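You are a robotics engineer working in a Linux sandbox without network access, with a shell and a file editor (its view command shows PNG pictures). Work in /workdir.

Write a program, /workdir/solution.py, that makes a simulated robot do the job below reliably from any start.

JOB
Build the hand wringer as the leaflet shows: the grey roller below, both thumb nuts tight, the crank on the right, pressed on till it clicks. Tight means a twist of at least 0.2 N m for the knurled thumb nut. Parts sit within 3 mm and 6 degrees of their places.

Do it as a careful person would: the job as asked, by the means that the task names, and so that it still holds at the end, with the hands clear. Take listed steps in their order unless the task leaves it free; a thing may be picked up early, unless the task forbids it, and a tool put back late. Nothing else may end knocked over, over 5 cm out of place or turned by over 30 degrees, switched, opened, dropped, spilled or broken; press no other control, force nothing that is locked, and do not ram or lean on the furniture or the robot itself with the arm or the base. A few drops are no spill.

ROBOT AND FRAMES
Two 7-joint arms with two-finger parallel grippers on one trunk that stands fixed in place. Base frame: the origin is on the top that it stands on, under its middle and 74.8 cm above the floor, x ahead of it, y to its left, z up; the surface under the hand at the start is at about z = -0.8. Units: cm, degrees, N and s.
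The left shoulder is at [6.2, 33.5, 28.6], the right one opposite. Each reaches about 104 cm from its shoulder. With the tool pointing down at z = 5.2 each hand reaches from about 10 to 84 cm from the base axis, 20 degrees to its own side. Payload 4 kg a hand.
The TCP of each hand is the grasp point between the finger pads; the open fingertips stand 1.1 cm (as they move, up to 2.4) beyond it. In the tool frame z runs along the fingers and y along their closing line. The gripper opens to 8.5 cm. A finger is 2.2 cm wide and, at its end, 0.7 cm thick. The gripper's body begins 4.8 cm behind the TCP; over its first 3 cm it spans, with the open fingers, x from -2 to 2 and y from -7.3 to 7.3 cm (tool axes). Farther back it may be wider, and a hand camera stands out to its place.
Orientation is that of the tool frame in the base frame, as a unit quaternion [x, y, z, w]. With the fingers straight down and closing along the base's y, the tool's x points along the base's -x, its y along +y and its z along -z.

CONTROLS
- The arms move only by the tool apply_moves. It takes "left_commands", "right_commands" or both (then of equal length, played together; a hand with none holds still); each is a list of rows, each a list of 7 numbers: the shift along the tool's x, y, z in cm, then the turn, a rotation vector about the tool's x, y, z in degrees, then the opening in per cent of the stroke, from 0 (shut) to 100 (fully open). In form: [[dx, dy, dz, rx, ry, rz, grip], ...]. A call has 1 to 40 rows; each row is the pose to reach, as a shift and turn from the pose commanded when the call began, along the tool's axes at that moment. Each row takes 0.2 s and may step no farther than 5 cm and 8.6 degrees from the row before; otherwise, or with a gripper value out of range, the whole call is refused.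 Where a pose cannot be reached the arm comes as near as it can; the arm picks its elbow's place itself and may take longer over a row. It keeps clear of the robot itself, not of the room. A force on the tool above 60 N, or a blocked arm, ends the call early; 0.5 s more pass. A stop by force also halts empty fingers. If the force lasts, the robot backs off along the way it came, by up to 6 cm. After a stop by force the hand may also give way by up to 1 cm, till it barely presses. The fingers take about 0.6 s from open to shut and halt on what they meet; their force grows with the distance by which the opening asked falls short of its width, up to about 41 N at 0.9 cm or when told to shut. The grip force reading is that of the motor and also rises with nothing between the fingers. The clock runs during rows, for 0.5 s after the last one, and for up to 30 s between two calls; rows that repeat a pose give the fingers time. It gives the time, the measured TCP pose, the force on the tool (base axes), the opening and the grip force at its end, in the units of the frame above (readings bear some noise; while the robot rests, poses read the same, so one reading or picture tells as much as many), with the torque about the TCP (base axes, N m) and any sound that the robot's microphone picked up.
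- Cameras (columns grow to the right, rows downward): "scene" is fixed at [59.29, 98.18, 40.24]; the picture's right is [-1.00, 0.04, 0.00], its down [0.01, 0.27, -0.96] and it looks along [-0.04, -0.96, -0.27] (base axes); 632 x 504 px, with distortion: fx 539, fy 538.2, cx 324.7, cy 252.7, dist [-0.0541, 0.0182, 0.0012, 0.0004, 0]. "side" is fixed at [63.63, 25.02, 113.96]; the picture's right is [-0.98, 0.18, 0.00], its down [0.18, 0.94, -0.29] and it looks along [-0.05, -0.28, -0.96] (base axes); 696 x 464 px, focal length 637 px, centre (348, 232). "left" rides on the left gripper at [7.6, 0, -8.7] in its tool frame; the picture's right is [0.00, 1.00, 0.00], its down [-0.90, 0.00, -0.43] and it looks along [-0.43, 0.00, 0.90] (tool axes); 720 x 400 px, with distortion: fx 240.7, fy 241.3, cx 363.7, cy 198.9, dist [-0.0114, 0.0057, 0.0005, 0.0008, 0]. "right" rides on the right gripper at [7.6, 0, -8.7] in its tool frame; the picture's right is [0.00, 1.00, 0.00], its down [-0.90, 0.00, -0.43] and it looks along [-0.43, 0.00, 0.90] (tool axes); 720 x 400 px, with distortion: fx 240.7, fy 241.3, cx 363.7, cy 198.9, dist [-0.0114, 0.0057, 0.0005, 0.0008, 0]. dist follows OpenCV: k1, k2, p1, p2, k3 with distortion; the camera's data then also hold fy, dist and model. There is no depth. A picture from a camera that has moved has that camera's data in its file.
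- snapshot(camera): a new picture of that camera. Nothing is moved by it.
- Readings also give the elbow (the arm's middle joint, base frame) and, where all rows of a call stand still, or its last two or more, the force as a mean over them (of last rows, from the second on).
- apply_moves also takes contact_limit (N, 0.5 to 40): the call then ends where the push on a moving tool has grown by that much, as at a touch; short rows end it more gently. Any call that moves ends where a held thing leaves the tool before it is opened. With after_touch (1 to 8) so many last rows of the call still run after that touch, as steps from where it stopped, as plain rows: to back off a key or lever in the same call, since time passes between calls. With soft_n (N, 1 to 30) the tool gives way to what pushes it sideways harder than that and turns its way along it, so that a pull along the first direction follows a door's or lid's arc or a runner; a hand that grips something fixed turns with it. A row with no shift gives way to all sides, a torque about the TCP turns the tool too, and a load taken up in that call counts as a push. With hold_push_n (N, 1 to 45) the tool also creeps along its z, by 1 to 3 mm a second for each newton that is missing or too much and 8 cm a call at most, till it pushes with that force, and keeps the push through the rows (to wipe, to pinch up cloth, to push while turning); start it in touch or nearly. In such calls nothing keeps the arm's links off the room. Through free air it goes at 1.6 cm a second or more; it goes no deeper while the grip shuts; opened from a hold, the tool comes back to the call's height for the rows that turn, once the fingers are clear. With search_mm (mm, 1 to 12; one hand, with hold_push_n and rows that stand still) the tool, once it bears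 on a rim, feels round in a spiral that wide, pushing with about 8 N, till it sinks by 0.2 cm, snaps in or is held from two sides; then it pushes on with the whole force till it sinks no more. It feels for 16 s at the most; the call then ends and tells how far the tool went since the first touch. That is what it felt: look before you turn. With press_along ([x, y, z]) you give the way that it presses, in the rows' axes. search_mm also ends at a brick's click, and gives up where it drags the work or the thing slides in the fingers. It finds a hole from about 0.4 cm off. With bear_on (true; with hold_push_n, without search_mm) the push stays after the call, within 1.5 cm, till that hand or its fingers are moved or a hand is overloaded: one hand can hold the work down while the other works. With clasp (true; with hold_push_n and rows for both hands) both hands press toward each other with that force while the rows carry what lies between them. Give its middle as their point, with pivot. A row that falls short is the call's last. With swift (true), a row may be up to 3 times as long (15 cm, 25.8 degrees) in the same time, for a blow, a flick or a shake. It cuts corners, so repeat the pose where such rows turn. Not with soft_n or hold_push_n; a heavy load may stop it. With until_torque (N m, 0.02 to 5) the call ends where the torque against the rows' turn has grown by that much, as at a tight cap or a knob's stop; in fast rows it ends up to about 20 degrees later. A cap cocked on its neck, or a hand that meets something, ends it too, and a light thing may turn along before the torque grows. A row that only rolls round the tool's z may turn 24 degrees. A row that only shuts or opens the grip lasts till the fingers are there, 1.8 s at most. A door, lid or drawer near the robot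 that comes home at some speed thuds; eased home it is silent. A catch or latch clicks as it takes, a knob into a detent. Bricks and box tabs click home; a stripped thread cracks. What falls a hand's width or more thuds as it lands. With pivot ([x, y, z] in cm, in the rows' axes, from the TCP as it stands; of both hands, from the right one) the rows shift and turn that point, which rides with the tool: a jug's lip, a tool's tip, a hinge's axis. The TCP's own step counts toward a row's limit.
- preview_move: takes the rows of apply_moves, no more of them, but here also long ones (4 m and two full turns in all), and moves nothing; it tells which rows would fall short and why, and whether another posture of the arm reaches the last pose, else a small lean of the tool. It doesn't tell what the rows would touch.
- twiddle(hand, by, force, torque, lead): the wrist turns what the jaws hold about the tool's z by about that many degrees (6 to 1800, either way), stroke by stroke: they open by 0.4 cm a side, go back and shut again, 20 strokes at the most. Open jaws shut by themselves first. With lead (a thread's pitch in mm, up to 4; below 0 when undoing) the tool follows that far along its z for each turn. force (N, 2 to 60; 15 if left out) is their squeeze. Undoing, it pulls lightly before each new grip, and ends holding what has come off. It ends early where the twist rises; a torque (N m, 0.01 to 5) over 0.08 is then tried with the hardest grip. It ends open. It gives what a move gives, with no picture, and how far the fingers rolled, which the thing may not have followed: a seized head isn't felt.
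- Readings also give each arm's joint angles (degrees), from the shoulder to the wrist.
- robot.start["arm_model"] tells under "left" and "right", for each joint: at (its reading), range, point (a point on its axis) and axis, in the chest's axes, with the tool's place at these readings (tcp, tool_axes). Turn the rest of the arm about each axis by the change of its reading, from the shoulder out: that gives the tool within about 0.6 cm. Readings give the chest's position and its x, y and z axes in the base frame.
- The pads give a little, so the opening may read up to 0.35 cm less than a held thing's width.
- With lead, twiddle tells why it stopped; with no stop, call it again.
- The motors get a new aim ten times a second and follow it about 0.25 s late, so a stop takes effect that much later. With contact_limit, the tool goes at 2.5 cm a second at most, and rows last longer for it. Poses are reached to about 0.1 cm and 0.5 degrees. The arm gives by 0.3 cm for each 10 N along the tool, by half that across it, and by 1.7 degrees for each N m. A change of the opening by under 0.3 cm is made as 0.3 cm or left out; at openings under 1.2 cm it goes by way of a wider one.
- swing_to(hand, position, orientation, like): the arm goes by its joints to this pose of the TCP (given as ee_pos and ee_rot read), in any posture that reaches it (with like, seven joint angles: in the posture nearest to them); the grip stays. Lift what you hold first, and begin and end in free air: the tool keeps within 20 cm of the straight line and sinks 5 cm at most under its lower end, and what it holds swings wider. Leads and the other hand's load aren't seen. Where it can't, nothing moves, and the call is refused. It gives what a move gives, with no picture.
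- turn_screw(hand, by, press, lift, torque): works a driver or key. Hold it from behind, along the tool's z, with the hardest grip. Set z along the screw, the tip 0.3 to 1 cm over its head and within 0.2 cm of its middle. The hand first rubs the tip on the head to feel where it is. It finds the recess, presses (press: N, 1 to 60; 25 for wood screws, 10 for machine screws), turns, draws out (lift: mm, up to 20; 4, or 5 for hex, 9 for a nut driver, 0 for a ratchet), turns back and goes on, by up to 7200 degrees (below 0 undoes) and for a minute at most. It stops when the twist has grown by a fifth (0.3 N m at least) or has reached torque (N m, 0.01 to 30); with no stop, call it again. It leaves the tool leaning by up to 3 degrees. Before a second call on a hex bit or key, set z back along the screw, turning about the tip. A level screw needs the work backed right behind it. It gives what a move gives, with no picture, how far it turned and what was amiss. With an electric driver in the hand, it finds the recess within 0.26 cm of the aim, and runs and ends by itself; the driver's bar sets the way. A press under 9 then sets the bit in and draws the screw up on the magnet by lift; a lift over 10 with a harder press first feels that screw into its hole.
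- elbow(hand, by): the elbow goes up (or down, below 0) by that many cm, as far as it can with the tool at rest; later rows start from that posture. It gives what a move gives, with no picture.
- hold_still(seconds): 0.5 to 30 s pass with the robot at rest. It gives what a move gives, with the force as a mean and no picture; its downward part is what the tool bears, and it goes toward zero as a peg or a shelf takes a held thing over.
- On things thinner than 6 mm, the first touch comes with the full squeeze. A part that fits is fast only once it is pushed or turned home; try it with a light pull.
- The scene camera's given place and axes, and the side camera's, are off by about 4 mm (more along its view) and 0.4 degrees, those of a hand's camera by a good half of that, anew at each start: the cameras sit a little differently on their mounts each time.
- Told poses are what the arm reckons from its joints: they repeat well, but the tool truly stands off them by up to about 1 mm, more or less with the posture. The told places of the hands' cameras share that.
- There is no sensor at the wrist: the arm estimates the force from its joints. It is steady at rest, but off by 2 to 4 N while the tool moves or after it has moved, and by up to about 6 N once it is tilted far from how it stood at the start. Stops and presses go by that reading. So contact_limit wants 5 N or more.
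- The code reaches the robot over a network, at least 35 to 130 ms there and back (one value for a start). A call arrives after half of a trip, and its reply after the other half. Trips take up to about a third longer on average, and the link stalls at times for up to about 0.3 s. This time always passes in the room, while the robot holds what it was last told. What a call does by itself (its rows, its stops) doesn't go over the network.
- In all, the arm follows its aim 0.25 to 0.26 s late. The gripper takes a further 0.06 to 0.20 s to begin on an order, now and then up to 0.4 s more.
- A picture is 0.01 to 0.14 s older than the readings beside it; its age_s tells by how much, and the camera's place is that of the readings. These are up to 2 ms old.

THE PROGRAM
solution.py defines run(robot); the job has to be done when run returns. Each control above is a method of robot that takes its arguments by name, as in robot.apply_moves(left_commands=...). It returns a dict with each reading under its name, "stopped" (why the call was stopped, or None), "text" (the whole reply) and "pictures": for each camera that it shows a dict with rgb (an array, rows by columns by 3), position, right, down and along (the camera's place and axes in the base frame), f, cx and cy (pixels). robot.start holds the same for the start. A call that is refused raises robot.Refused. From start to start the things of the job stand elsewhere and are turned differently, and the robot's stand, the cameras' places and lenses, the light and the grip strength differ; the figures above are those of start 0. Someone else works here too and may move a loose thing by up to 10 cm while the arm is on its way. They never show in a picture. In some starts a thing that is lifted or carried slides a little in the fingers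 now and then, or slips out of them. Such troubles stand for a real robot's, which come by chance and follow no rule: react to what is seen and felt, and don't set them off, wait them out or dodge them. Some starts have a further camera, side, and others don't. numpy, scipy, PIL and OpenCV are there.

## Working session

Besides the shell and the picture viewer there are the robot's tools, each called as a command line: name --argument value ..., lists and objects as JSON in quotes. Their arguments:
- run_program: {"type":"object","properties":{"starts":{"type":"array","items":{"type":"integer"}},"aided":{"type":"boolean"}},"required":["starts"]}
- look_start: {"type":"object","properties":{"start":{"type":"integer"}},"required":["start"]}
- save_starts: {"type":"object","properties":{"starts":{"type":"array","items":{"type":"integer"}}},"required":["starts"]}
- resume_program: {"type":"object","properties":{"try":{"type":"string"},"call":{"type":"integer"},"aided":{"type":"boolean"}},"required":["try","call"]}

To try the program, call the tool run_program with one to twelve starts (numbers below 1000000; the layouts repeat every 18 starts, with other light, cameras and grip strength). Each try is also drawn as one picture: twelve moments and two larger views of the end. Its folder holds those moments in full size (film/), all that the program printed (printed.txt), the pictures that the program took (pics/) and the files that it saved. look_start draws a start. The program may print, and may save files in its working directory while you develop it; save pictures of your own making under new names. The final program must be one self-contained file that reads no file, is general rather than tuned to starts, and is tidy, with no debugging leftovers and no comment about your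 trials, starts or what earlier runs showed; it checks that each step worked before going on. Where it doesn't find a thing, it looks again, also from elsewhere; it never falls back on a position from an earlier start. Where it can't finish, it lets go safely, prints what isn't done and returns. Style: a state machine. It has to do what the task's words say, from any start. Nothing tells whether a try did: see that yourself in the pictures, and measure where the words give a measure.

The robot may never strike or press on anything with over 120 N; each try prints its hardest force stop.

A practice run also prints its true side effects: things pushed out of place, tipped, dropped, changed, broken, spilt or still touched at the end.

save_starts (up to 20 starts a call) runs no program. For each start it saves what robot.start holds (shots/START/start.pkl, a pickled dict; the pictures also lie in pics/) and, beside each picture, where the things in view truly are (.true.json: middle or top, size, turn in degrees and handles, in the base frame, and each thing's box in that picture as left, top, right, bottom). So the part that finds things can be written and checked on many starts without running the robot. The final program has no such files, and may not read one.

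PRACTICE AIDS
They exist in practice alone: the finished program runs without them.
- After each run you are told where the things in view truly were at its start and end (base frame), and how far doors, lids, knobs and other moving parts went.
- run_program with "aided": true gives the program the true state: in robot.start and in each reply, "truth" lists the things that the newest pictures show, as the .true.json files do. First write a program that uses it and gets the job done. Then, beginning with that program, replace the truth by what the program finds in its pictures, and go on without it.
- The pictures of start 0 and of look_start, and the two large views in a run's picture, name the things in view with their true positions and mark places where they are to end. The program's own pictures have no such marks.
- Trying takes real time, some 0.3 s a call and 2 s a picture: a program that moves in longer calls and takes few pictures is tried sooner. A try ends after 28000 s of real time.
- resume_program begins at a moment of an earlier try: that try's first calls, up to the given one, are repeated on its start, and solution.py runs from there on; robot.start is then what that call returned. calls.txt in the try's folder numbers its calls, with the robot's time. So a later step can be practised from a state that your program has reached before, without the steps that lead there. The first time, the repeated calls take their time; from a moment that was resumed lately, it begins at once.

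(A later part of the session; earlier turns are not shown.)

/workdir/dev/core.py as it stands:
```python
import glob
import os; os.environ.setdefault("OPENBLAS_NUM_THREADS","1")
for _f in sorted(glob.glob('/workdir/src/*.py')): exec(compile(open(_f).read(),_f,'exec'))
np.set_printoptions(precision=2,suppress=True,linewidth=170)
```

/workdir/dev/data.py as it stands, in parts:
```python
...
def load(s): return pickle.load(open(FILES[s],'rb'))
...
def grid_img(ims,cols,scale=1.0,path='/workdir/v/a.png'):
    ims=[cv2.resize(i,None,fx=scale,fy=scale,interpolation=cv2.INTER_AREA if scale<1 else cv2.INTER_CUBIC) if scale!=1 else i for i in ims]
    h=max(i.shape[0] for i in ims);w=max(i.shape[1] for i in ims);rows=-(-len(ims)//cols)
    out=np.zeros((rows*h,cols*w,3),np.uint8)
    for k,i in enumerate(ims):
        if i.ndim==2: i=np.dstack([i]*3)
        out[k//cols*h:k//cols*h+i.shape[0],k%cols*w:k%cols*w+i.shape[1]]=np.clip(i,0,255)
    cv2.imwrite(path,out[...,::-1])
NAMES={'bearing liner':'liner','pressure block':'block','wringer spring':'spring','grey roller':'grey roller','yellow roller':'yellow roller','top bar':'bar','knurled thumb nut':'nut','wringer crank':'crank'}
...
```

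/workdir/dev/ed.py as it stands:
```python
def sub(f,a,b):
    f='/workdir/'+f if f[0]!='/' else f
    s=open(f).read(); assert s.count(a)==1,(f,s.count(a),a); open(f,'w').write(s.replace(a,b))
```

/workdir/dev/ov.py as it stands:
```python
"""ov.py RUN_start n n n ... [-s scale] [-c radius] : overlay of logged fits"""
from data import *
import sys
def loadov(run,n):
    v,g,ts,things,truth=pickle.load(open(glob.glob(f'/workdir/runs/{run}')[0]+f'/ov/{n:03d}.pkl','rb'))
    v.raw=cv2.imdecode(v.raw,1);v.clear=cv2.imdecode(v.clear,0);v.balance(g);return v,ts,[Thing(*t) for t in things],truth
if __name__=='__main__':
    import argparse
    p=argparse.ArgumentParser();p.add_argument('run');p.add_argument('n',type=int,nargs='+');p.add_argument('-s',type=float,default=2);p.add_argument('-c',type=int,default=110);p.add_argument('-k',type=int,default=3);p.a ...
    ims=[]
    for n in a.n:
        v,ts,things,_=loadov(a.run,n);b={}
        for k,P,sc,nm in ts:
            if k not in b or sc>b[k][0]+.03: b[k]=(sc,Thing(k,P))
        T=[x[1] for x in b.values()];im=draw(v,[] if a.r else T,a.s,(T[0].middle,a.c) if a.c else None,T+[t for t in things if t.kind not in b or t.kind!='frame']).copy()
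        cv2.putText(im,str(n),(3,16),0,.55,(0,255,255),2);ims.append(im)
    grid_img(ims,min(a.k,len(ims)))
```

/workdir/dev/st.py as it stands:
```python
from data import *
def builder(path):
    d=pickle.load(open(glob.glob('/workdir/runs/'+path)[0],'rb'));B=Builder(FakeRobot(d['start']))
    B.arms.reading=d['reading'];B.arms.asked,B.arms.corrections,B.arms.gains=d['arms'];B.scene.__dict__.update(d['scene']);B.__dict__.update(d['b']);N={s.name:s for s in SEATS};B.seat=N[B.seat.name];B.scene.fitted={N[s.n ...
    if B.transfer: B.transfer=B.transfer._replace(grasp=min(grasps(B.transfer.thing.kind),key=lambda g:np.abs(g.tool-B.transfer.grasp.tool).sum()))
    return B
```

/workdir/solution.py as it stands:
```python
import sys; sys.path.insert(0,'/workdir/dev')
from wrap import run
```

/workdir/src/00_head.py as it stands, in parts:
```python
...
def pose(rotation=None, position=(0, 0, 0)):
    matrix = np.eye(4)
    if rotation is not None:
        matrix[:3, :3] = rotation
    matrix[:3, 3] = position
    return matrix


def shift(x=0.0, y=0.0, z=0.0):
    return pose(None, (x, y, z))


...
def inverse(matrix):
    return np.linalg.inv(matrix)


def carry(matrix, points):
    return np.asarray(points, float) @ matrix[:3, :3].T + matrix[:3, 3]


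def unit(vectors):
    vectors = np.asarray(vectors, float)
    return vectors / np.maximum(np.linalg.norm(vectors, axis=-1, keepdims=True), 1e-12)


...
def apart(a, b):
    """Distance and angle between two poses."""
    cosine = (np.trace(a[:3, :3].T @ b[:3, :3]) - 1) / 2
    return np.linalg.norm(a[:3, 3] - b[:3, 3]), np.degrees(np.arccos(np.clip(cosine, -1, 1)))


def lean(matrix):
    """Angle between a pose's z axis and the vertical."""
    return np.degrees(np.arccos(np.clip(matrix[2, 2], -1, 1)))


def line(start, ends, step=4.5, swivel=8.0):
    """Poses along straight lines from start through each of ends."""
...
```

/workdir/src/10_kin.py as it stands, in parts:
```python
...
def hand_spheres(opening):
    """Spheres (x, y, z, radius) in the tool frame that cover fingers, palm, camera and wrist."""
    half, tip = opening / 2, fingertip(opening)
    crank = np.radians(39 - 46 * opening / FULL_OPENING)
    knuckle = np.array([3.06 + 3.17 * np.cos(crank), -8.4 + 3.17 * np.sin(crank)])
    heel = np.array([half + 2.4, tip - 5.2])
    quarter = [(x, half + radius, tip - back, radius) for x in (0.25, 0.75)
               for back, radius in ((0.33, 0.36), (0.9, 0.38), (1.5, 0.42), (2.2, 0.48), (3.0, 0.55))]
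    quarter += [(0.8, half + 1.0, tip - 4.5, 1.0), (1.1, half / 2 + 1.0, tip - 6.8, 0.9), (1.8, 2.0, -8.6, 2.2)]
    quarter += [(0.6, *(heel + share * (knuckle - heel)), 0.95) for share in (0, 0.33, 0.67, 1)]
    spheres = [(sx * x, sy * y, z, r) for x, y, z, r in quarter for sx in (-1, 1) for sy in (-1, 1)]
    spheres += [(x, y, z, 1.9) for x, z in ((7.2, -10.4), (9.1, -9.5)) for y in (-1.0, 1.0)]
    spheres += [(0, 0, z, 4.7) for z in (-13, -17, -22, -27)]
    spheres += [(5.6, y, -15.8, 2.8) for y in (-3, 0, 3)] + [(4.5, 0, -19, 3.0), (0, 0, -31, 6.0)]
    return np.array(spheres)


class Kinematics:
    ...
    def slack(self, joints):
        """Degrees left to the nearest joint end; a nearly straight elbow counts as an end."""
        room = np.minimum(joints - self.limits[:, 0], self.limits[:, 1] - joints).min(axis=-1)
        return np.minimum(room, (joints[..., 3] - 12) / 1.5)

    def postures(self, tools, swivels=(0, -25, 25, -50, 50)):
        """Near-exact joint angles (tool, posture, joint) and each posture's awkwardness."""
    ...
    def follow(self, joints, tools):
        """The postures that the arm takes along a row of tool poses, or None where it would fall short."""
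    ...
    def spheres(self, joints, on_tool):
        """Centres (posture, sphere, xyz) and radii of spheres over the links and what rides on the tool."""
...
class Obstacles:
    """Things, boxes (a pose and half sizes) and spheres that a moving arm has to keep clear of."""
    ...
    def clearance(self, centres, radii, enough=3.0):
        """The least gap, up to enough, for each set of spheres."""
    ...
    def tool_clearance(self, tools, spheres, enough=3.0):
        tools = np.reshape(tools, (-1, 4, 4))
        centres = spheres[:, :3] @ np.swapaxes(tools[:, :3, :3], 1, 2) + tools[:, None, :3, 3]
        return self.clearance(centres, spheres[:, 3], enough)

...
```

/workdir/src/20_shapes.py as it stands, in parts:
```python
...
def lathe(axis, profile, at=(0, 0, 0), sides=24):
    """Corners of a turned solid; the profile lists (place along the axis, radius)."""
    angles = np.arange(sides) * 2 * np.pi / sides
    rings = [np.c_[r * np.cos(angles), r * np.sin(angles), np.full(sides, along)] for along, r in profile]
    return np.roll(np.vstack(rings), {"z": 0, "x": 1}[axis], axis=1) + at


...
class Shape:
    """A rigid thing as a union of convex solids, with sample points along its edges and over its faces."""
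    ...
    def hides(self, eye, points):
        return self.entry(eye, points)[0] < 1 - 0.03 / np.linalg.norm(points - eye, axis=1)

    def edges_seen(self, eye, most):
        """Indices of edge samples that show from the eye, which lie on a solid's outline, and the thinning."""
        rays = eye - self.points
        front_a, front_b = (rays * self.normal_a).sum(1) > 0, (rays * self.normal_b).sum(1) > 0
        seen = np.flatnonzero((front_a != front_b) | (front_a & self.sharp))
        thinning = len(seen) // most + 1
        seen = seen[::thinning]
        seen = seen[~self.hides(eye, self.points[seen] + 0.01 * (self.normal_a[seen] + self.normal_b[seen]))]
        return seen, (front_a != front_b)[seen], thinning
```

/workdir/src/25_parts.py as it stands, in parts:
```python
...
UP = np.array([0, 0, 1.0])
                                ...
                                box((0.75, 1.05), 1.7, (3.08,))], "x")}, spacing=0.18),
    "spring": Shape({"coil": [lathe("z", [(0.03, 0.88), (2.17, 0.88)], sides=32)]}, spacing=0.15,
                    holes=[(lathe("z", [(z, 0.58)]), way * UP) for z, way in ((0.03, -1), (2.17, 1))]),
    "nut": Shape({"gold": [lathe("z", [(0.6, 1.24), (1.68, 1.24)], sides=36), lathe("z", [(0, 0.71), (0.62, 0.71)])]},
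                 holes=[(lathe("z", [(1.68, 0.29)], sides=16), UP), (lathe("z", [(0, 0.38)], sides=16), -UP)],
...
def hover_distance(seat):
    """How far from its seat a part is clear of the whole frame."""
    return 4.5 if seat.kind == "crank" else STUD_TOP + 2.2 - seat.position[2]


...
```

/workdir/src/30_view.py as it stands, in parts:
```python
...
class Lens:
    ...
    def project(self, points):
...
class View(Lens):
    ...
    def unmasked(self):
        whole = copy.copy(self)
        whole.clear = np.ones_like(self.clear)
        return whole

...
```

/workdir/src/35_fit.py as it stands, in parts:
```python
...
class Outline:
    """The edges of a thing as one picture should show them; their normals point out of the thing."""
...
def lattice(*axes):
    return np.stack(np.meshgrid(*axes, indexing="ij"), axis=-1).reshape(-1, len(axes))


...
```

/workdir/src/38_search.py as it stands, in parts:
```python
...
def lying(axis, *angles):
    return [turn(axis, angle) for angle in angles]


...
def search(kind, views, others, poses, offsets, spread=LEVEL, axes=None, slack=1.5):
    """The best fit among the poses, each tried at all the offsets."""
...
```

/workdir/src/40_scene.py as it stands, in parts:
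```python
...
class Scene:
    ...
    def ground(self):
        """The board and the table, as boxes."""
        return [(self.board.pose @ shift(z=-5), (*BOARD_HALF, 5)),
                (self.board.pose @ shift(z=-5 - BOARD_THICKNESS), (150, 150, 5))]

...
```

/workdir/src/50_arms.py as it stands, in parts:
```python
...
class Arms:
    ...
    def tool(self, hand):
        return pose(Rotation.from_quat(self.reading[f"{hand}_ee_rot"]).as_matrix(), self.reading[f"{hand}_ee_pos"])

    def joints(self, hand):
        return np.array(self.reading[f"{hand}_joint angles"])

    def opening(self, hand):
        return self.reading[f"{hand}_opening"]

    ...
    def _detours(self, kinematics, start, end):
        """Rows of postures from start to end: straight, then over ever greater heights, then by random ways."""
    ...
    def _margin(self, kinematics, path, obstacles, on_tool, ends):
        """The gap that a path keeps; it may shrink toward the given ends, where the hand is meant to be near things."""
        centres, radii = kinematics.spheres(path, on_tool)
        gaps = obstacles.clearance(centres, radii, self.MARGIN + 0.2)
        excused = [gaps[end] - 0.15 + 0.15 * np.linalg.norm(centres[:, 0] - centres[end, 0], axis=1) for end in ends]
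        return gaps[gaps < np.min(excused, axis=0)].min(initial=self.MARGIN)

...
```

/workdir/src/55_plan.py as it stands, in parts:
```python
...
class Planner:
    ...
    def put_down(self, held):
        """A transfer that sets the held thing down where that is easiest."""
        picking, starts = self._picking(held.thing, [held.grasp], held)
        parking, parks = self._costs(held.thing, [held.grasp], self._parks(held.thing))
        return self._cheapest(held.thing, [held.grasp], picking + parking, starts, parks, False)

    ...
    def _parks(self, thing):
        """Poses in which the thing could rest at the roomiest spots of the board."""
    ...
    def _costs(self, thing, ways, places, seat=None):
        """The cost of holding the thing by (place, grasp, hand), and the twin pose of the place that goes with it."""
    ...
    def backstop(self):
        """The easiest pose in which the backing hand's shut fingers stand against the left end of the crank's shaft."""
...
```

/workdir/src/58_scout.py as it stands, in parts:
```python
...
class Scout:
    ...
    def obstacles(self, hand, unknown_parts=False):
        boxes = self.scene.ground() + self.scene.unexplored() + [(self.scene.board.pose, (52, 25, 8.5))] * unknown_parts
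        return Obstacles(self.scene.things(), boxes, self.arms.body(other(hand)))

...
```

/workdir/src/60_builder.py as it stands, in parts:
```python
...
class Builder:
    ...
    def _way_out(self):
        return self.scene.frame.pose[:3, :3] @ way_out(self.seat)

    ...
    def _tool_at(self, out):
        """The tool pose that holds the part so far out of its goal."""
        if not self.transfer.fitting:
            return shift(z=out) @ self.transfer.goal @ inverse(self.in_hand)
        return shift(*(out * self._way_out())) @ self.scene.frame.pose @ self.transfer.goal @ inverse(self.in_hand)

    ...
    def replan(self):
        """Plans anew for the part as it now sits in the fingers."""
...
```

View /workdir/v/a.png

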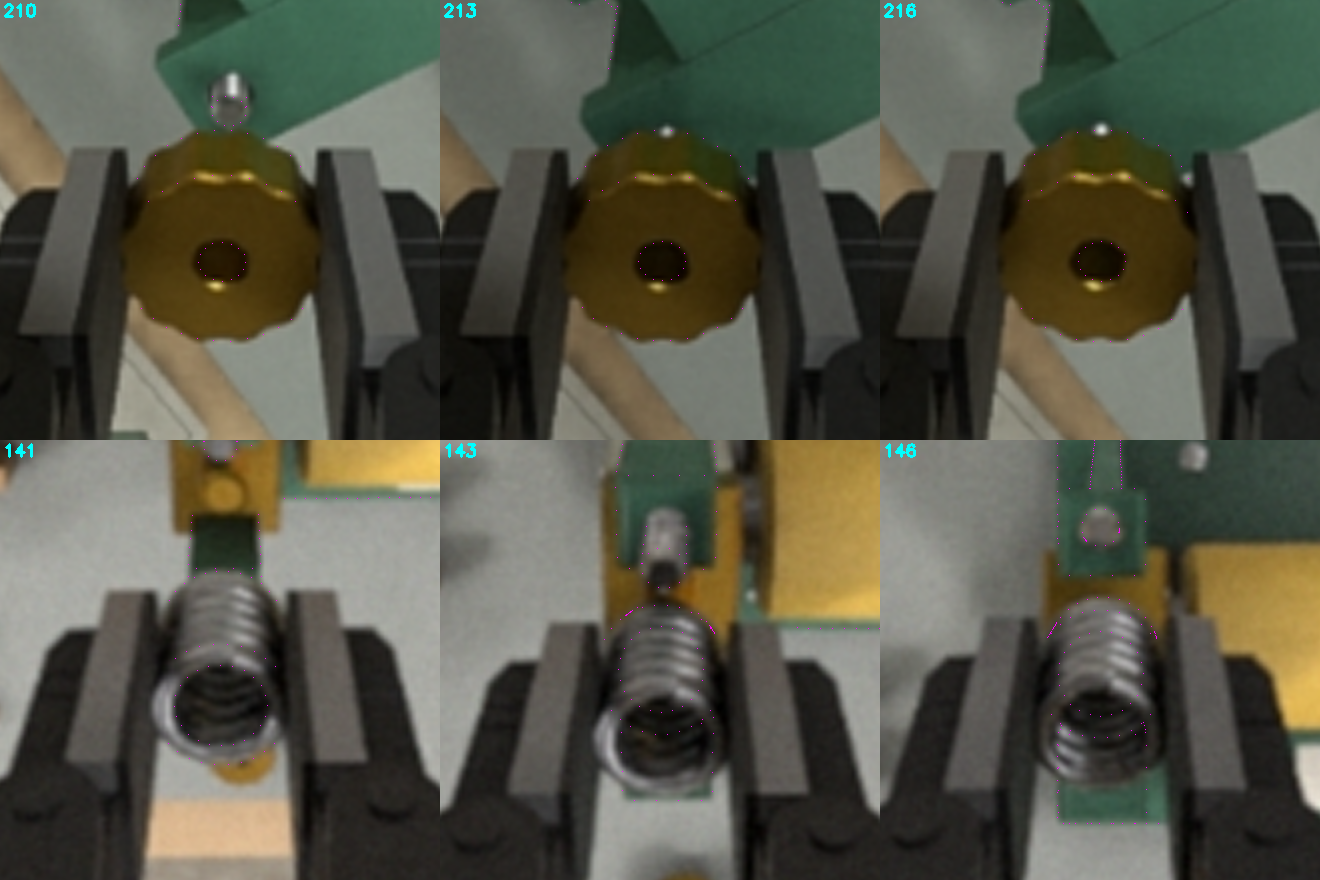

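```bash
cd /workdir/dev && cat > sp.py <<'EOF'
from ov import *
import core
inv={v:k for k,v in NAMES.items()}
def samples(kind,pats=('0*',),most=2):
    out=[]
    for d in sorted(sum((glob.glob(f'/workdir/runs/{a}') for a in pats),[])):
        last=-99;cnt=0
        for f in sorted(glob.glob(d+'/ov/*.pkl')):
            v,g,ts,things,truth=pickle.load(open(f,'rb'));n=int(f[-7:-4])
            if ts[0][3]!='fit' or ts[0][0]!=kind or not truth: continue
            cnt=cnt+1 if n-last<8 else 1;last=n
            t=min([t for t in truth if t['name']==inv[kind]],key=lambda t:np.linalg.norm(t['centre']-v.tool[:3,3]))
            if cnt>most or t['tilt']>4: continue
            v,ts,things,_=loadov(d.split('/')[-1],n);out.append((d.split('/')[-1],n,v,shift(*t['centre'])@shift(*-SHAPES[kind].middle),ts))
    return out
if __name__=='__main__':
    S=samples('spring');print(len(S))
    def model(r=.88,c=.1,z0=.03,z1=2.17,hr=.58,hz=.1):
        prof=[(z0,r-1.5*c),(z0+.45*c,r-.45*c),(z0+1.5*c,r),(z1-1.5*c,r),(z1-.45*c,r-.45*c),(z1,r-1.5*c)] if c else [(z0,r),(z1,r)]
        return Shape({"coil":[lathe("z",prof,sides=32)]},spacing=.15,holes=[(lathe("z",[(z,hr)]),way*UP) for z,way in((z0+hz,-1),(z1-hz,1))])
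    for kw in [dict(c=0,hz=0),dict(),dict(c=.15),dict(r=.9,hr=.6),dict(r=.9,z0=0,z1=2.2),dict(hz=.2),dict(hr=.54),dict(hr=.62),dict(z0=.08,z1=2.12),dict(r=.85)]:
        SHAPES['spring']=model(**kw);R=[]
        for run,n,v,P,_ in S:
            ax=v.tool@shift(z=1.7);a=fit('spring',P,[v],[],(.08,.08,.06,.5,1.5,.5),ax);b=fit('spring',a.pose,[v],[],(.5,.1,.5,.5,6,.5),ax)
            ray=unit(a.middle-v.pose[:3,3]);e=b.middle-carry(P,a.shape.middle);ea=(a.middle-carry(P,a.shape.middle))@v.tool[:3,:3]
            R.append((a.score,b.score,e@ray,np.degrees(b.pose[:3,2]@v.tool[:3,0])-np.degrees(v.tool[2,0]),*ea))
        print(kw,np.mean(R,0),np.std(R,0))
EOF
python3 sp.py
```

```text
18
{'c': 0, 'hz': 0} [ 0.53  0.57  0.16  1.15 -0.    0.01  0.01] [0.09 0.1  0.21 1.87 0.04 0.05 0.02]
{} [ 0.52  0.58  0.07  0.93 -0.   -0.01 -0.  ] [0.13 0.12 0.18 2.21 0.03 0.03 0.02]
{'c': 0.15} [ 0.5   0.57 -0.01  0.24 -0.   -0.   -0.  ] [0.12 0.11 0.21 2.47 0.03 0.03 0.02]
{'r': 0.9, 'hr': 0.6} [ 0.54  0.59  0.08  0.94 -0.   -0.   -0.  ] [0.11 0.12 0.17 2.29 0.03 0.04 0.01]
{'r': 0.9, 'z0': 0, 'z1': 2.2} [ 0.55  0.61  0.08  1.12 -0.01  0.01  0.  ] [0.11 0.11 0.13 1.88 0.04 0.04 0.01]
{'hz': 0.2} [ 0.52  0.58  0.07  0.93 -0.   -0.01 -0.  ] [0.13 0.12 0.18 2.21 0.03 0.03 0.02]
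{'hr': 0.54} [ 0.52  0.58  0.07  0.93 -0.   -0.01 -0.  ] [0.13 0.12 0.18 2.21 0.03 0.03 0.02]
{'hr': 0.62} [ 0.52  0.58  0.07  0.93 -0.   -0.01 -0.  ] [0.13 0.12 0.18 2.21 0.03 0.03 0.02]
{'z0': 0.08, 'z1': 2.12} [ 0.5   0.58  0.02  0.62 -0.   -0.01  0.  ] [0.12 0.12 0.22 2.34 0.03 0.03 0.02]
{'r': 0.85} [ 0.49  0.56  0.02  0.44 -0.01  0.   -0.  ] [0.11 0.1  0.2  2.25 0.03 0.04 0.02]
```

```bash
cd /workdir/dev && cat > t.py <<'EOF'
from sp import *
S=samples('spring');ims=[];acc=[]
for run,n,v,P,_ in S:
    a=fit('spring',P,[v],[],(.08,.08,.06,.5,1.5,.5),v.tool@shift(z=1.7));c=v.project(a.middle);sc=7
    M=np.array([[sc,0,175-sc*c[0]],[0,sc,210-sc*c[1]]]);im=cv2.warpAffine(v.raw,M,(350,420),flags=cv2.INTER_CUBIC);im=np.uint8(255*(im/255)**.7)
    g=np.hypot(*[cv2.Sobel(np.float32(im[...,1]),-1,*o) for o in((1,0),(0,1))]);acc.append(g/g.mean())
    pts=np.int32((Outline(a,v.unmasked()).pixels-c)*sc+[175,210])
    for p in pts: cv2.circle(im,p.tolist(),1,(255,0,255),-1)
    ims.append(im)
m=np.dstack([np.uint8(np.clip(np.mean(acc,0)*70,0,255))]*3).copy()
for p in pts: cv2.circle(m,p.tolist(),1,(255,0,255),-1)
grid_img(ims[0::3]+[ims[-1],m],4)
EOF
python3 t.py
```

```text
(no output)
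```

View /workdir/v/a.png

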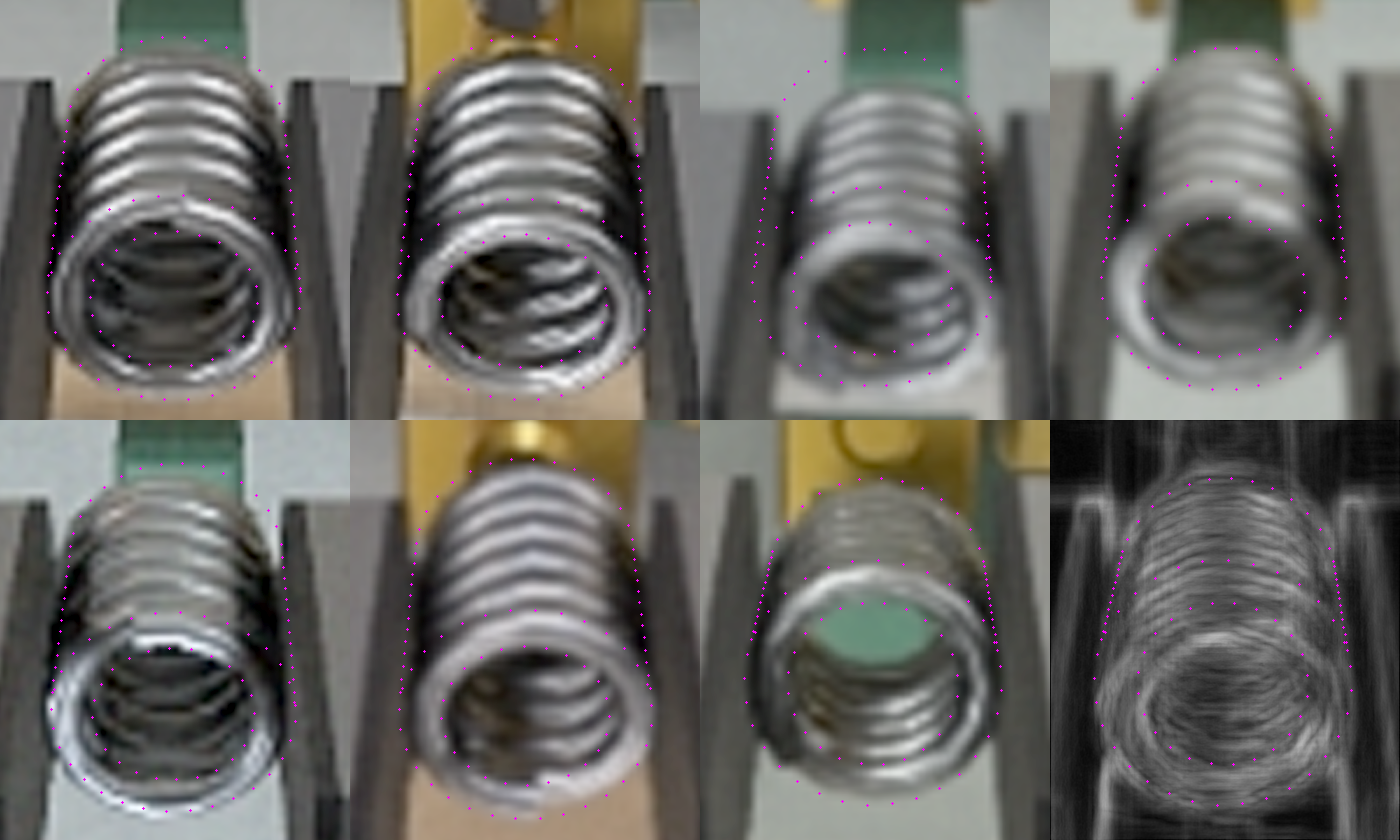

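```bash
cd /workdir/dev && python3 - <<'EOF'
from ed import sub
sub('src/20_shapes.py',"""        seen = seen[~self.hides(eye, self.points[seen] + 0.01 * (self.normal_a[seen] + self.normal_b[seen]))]
""","""        lift = np.where(self.owner[seen, None] < 0, 0.1, 0.01) * (self.normal_a[seen] + self.normal_b[seen])
        seen = seen[~self.hides(eye, self.points[seen] + lift)]
""")
EOF
cat > t.py <<'EOF'
from sp import *
S=samples('spring')
def model(r=.89,c=.1,z0=0,z1=2.2,rings=((.6,.14),(.9,.16))):
    prof=[(z0,r-1.5*c),(z0+.45*c,r-.45*c),(z0+1.5*c,r),(z1-1.5*c,r),(z1-.45*c,r-.45*c),(z1,r-1.5*c)] if c else [(z0,r),(z1,r)]
    if c<0: prof=[(z0,r+c),(z0-c,r),(z1+c,r),(z1,r+c)]
    return Shape({"coil":[lathe("z",prof,sides=32)]},spacing=.15,holes=[(lathe("z",[(z,hr)]),way*UP) for hr,hz in rings for z,way in((z0+hz,-1),(z1-hz,1))])
for kw in [dict(c=0,z0=.03,z1=2.17,r=.88,rings=((.58,0),)),dict(c=0,z0=.14,z1=2.06,r=.9,rings=((.6,0),)),dict(),dict(c=-.13),dict(c=-.17),dict(c=-.13,rings=((.6,.14),)),dict(c=-.13,rings=((.63,.14),)),dict(c=-.13,rings=((.63,.14),(.88,.14))),dict(c=-.13,rings=((.63,.08),(.88,.08))),dict(c=-.13,rings=((.63,.2),(.88,.2)))]:
    SHAPES['spring']=model(**kw);R=[]
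    for run,n,v,P,_ in S:
        ax=v.tool@shift(z=1.7);s=np.linspace(-.25,.25,11)
        a=search('spring',[v],[],[P],lattice(s,s*.6,(0,))@ax[:3,:3].T,(.08,.08,.06,.5,1.5,.5),ax,slack=1);b=fit('spring',a.pose,[v],[],(.5,.1,.5,.5,6,.5),ax)
        s=np.linspace(-1.2,1.2,25);c=search('spring',[v],[],ax@lying('y',*range(-24,25,4))@inverse(ax)@a.pose,lattice(s,(0,),s)@ax[:3,:3].T,(.3,.03,.3,.5,5,.5),ax)
        ray=unit(a.middle-v.pose[:3,3]);e=b.middle-carry(P,a.shape.middle);ea=(a.middle-carry(P,a.shape.middle))@v.tool[:3,:3]
        R.append((a.score,b.score,e@ray,np.degrees(b.pose[:3,2]@v.tool[:3,0])-np.degrees(v.tool[2,0]),*ea,c.score-a.score,*apart(a.pose@shift(z=1.1),c.pose@shift(z=1.1))))
    print(kw,'\n  ',np.mean(R,0),np.std(R,0)[:6],np.max(R,0)[-3:])
EOF
python3 t.py
```

```text
{'c': 0, 'z0': 0.03, 'z1': 2.17, 'r': 0.88, 'rings': ((0.58, 0),)} 
   [ 0.55  0.58  0.15  1.53 -0.04  0.02  0.01  0.03  0.5   4.33] [0.08 0.08 0.19 1.72 0.08 0.09] [ 0.09  1.17 24.38]
{'c': 0, 'z0': 0.14, 'z1': 2.06, 'r': 0.9, 'rings': ((0.6, 0),)} 
   [ 0.57  0.6   0.1  -0.7  -0.08  0.02 -0.    0.03  0.41  4.93] [0.09 0.09 0.27 1.73 0.08 0.09] [ 0.09  1.08 24.42]
{} 
   [ 0.54  0.58  0.11 -0.93 -0.05  0.02 -0.    0.04  0.69  6.29] [0.1  0.09 0.23 2.26 0.08 0.09] [ 0.18  1.61 24.6 ]
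{'c': -0.13} 
   [ 0.54  0.59  0.11 -1.16 -0.07  0.03 -0.    0.02  0.65  6.64] [0.08 0.09 0.28 1.75 0.07 0.09] [ 0.09  1.7  23.37]
{'c': -0.17} 
   [ 0.54  0.59  0.04 -1.25 -0.07  0.02 -0.    0.04  0.57  6.11] [0.1  0.1  0.28 1.8  0.08 0.09] [ 0.16  1.6  23.64]
{'c': -0.13, 'rings': ((0.6, 0.14),)} 
   [ 0.56  0.6   0.01 -0.08 -0.06  0.03 -0.01  0.04  0.47  5.81] [0.08 0.09 0.27 1.58 0.08 0.08] [ 0.13  1.28 25.15]
{'c': -0.13, 'rings': ((0.63, 0.14),)} 
   [ 0.58  0.61  0.07 -0.66 -0.07  0.03 -0.    0.03  0.49  4.37] [0.08 0.1  0.22 2.13 0.08 0.09] [ 0.12  1.25 25.93]
{'c': -0.13, 'rings': ((0.63, 0.14), (0.88, 0.14))} 
   [ 0.56  0.6   0.14 -1.47 -0.07  0.03  0.    0.04  0.5   3.14] [0.08 0.1  0.27 1.6  0.08 0.09] [ 0.16  1.42 12.24]
{'c': -0.13, 'rings': ((0.63, 0.08), (0.88, 0.08))} 
   [ 0.56  0.59  0.14 -0.52 -0.05  0.03  0.    0.02  0.58  4.72] [0.08 0.1  0.25 1.58 0.08 0.09] [ 0.13  1.75 24.63]
{'c': -0.13, 'rings': ((0.63, 0.2), (0.88, 0.2))} 
   [ 0.55  0.57  0.11 -1.32 -0.08  0.03 -0.    0.03  0.49  5.23] [0.09 0.09 0.17 2.42 0.07 0.09] [ 0.12  1.38 23.46]
```

```bash
cd /workdir/dev && python3 - <<'EOF'
from ed import sub
sub('src/25_parts.py',"""    "spring": Shape({"coil": [lathe("z", [(0.03, 0.88), (2.17, 0.88)], sides=32)]}, spacing=0.15,
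                    holes=[(lathe("z", [(z, 0.58)]), way * UP) for z, way in ((0.03, -1), (2.17, 1))]),
""","""    "spring": Shape({"coil": [lathe("z", [(0, 0.76), (0.13, 0.89), (2.07, 0.89), (2.2, 0.76)], sides=32)]}, spacing=0.15,
                    holes=[(lathe("z", [(z, 0.62)]), way * UP) for z, way in ((0.14, -1), (2.06, 1))]),
""")
sub('src/10_kin.py',"""    spheres += [(0, 0, z, 4.7) for z in (-13, -17, -22, -27)]
""","""    spheres += [(-4.4, y, z, 1.4) for z in (-9.05, -10.9) for y in (-0.8, 0.8)]
    spheres += [(0, 0, z, 4.7) for z in (-13, -17, -22, -27)]
""")
EOF
cat > t.py <<'EOF'
from sp import *
S=samples('spring');ims=[]
for run,n,v,P,_ in S:
    ax=v.tool@shift(z=1.7);s=np.linspace(-.25,.25,11)
    a=search('spring',[v],[],[P],lattice(s,s*.6,(0,))@ax[:3,:3].T,(.08,.08,.06,.5,1.5,.5),ax,slack=1);c=v.project(a.middle);sc=5
    M=np.array([[sc,0,120-sc*c[0]],[0,sc,145-sc*c[1]]]);im=cv2.warpAffine(v.raw,M,(240,290),flags=cv2.INTER_CUBIC);im=np.uint8(255*(im/255)**.7)
    pts=np.int32((Outline(a,v).pixels-c)*sc+[120,145])
    for p in pts: cv2.circle(im,p.tolist(),1,(255,0,255),-1)
    cv2.putText(im,f'{a.score:.2f}',(3,16),0,.5,(255,255,0),1);ims.append(im)
grid_img(ims,6)
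EOF
python3 t.py
```

```text
(no output)
```

View /workdir/v/a.png

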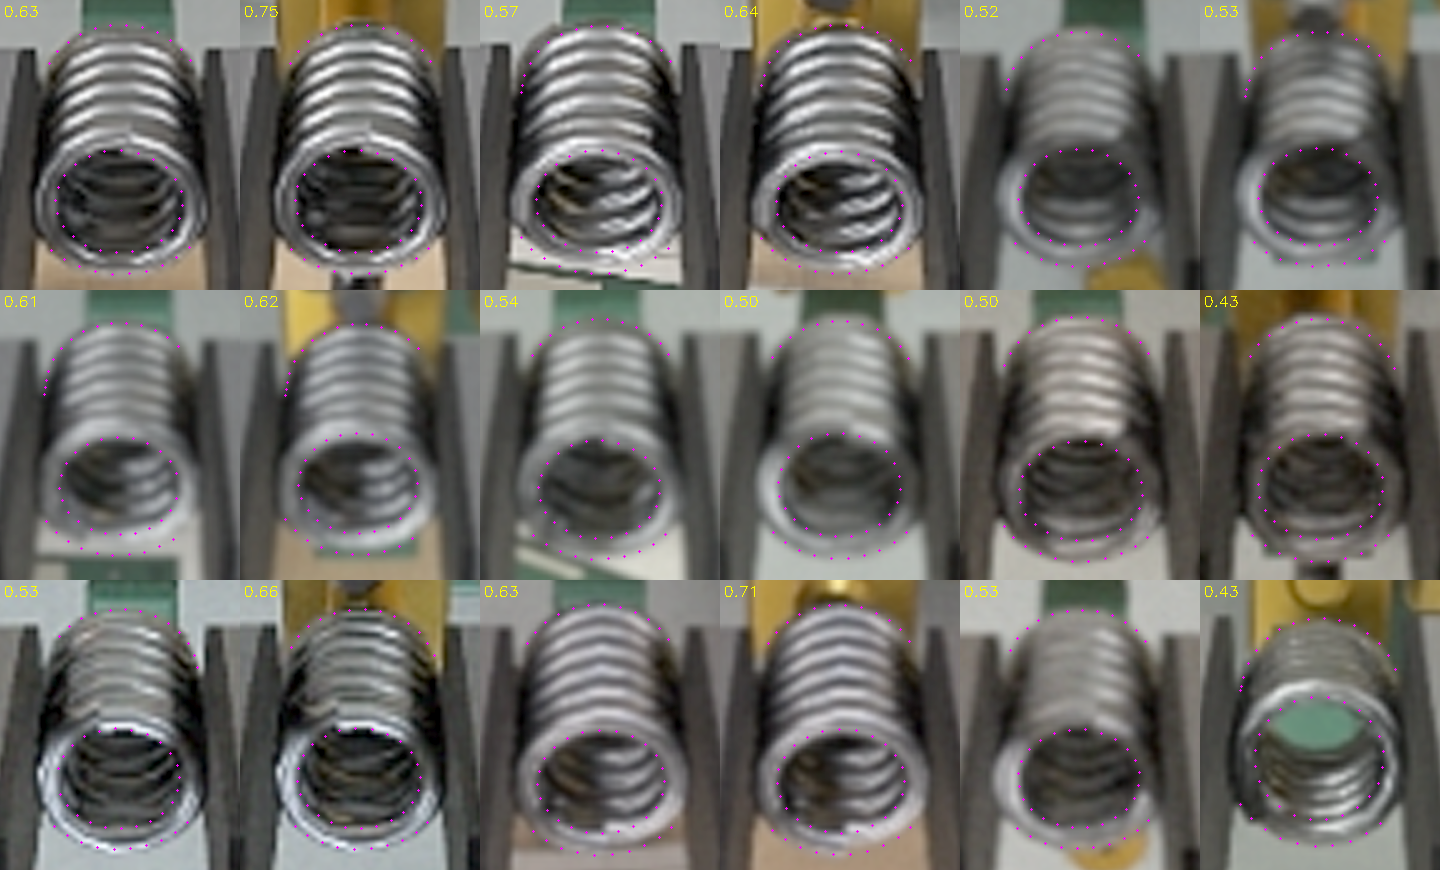

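```bash
cd /workdir/dev && grep -n "snapshot" xlib.py; grep -l "snapshot\|keys" ../runs/00[1-3]*/printed.txt; head -c 1800 ../runs/001*/printed.txt; cat > t.py <<'EOF'
from ov import *
for d in sorted(glob.glob('/workdir/runs/031*')):
    M=[]
    for f in sorted(glob.glob(d+'/ov/*.pkl')):
        v=pickle.load(open(f,'rb'))[0];M.append((v.camera,(inverse(v.tool)@v.told)[:3,3]))
    out=[]
    for c in HANDS:
        m=np.array([x for k,x in M if k==c])
        if len(m): out+=list(np.linalg.norm(m-np.median(m,0),axis=1))
    print(np.sort(out)[::-1][:14],np.median(out))
EOF
python3 t.py
```

```text
40:        r=s.r.snapshot(camera=h);p=dict(r['pictures'][h]);p.update(tag=tag,cam=h,left=s.pose('left'),rightT=s.pose('right'),truth=r.get('truth'),lo=s.last['left_opening'],ro=s.last['right_opening'])
../runs/003_start17/printed.txt
[0.07 0.07 0.06 0.05 0.05 0.05 0.05 0.04 0.04 0.04 0.04 0.04 0.04 0.04] 0.03168250666229521
[1.87 0.45 0.12 0.1  0.08 0.07 0.07 0.07 0.06 0.06 0.06 0.06 0.05 0.05] 0.03434148200915042
[0.07 0.07 0.06 0.06 0.06 0.06 0.06 0.05 0.05 0.05 0.05 0.05 0.05 0.05] 0.03706937539441708
[0.1  0.08 0.08 0.08 0.07 0.07 0.07 0.07 0.07 0.06 0.05 0.05 0.05 0.05] 0.03458749450402214head: cannot open '../runs/001*/printed.txt' for reading: No such file or directory
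```

```bash
cd /workdir/dev && grep "snapshot\|keys" ../runs/003_start17/printed.txt | cut -c1-900 | head -5; grep -n -i "snapshot" ../runs/003_start17/solution.py | head
```

```text
>>> snapshot 0.86 ['stopped', 'text', 'taken', 'truth', 'pictures'] ['left']
17:    t('snapshot',camera='left')
```

```bash
cd /workdir/dev && cat > t.py <<'EOF'
from st import *
import time
def dbg(B,hand,goal,then,load=NO_SPHERES,opening=None):
    A=B.arms;K=A.kinematics[hand];start=A.joints(hand);ob=B.scout.obstacles(hand);on=np.vstack([hand_spheres(A.opening(hand)),load]+([hand_spheres(opening)] if opening is not None else []))
    print('start',start,K.slack(start),'gap',ob.clearance(*K.spheres(start,on)))
    (ends,),(awk,)=K.postures(goal);sl=K.slack(ends);costs=awk+np.abs(ends-start).max(axis=1)/120+np.maximum(15-sl,0)/4
    for i in [i for i in np.argsort(costs) if sl[i]>0][:6]:
        onward=K.follow(ends[i],[goal,*line(goal,then,2.)]);print(ends[i],sl[i].round(1),onward is not None and ob.clearance(*K.spheres(onward,NO_SPHERES)).min(),onward is not None and ob.clearance(*K.spheres(onward[0],on)))
        if onward is None: continue
        print('   ',np.array([A._margin(K,np.vstack([np.linspace(a,b,int(np.abs(b-a).max())+2) for a,b in itertools.pairwise(c)]),ob,on,(0,-1)) for c in A._detours(K,start,onward[0])])[:16])
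B=builder('031_start0/st194_replan.pkl');B.replan();T=B.transfer;print(T.cost,T.fitting,lean(B._tool_at(0)))
dbg(B,T.hand,B._tool_at(hover_distance(B.seat) if T.fitting else 3),[B._tool_at(0)],T.thing.shape.spheres(B.in_hand))
B=builder('031_start1/st310_recover.pkl');tool=B.planner.backstop();print(lean(tool),tool[:3,3]);dbg(B,'right',shift(*(-4*B._way_out()))@tool,[tool],opening=0)
EOF
python3 t.py
```

```text
2.5668522743398254 True 131.15776062231805
start [ -4.5  55.9 -93.2 142.2 116.6  73.3  72. ] 2.8000000000000114 gap [1.95]
138.56438062046638 [59.39  5.85  9.93]
start [-56.8 -11.   -8.   94.7  -1.2  96.   49.1] 21.0 gap [3.]
```

```bash
cd /workdir/dev && cat > t.py <<'EOF'
from st import *
B=builder('031_start0/st194_replan.pkl');c0=B.transfer.cost;B.replan();T=B.transfer;print(c0,T.cost,T.fitting,lean(B._tool_at(0)))
print(inverse(B.in_hand));print(B.planner.put_down(T).cost)
g=B._tool_at(6);J,a=B.arms.kinematics['right'].postures(g);print(J[0,:5])
c,_=B.planner._costs(T.thing,[T.grasp],B.planner._parks(T.thing));print(c.min())
P=B.planner._parks(T.thing)[0];print(Obstacles(boxes=B.scene.ground()).tool_clearance(P@T.grasp.tool,hand_spheres(2.7)))
EOF
python3 t.py
```

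```text
2.5668522743398254 2.5668522743398254 True 131.15776062231805
[[ 0.   -1.    0.    0.02]
 [-0.66  0.    0.75 -1.68]
 [-0.75 -0.   -0.66  1.82]
 [ 0.    0.    0.    1.  ]]
inf
[[  49.82   14.23    0.    145.25  170.96   28.48    4.55]
 [   1.47   24.76  -62.99  145.25  134.58   40.45   43.96]
 [  98.17   24.76   62.99  145.25 -144.87   34.54  -42.61]
 [  -7.07   42.63  -87.14  145.25  118.85   60.55   63.11]
 [ 106.71   42.63   87.14  145.25 -123.14   52.73  -67.57]]
inf
[-0.47]
```

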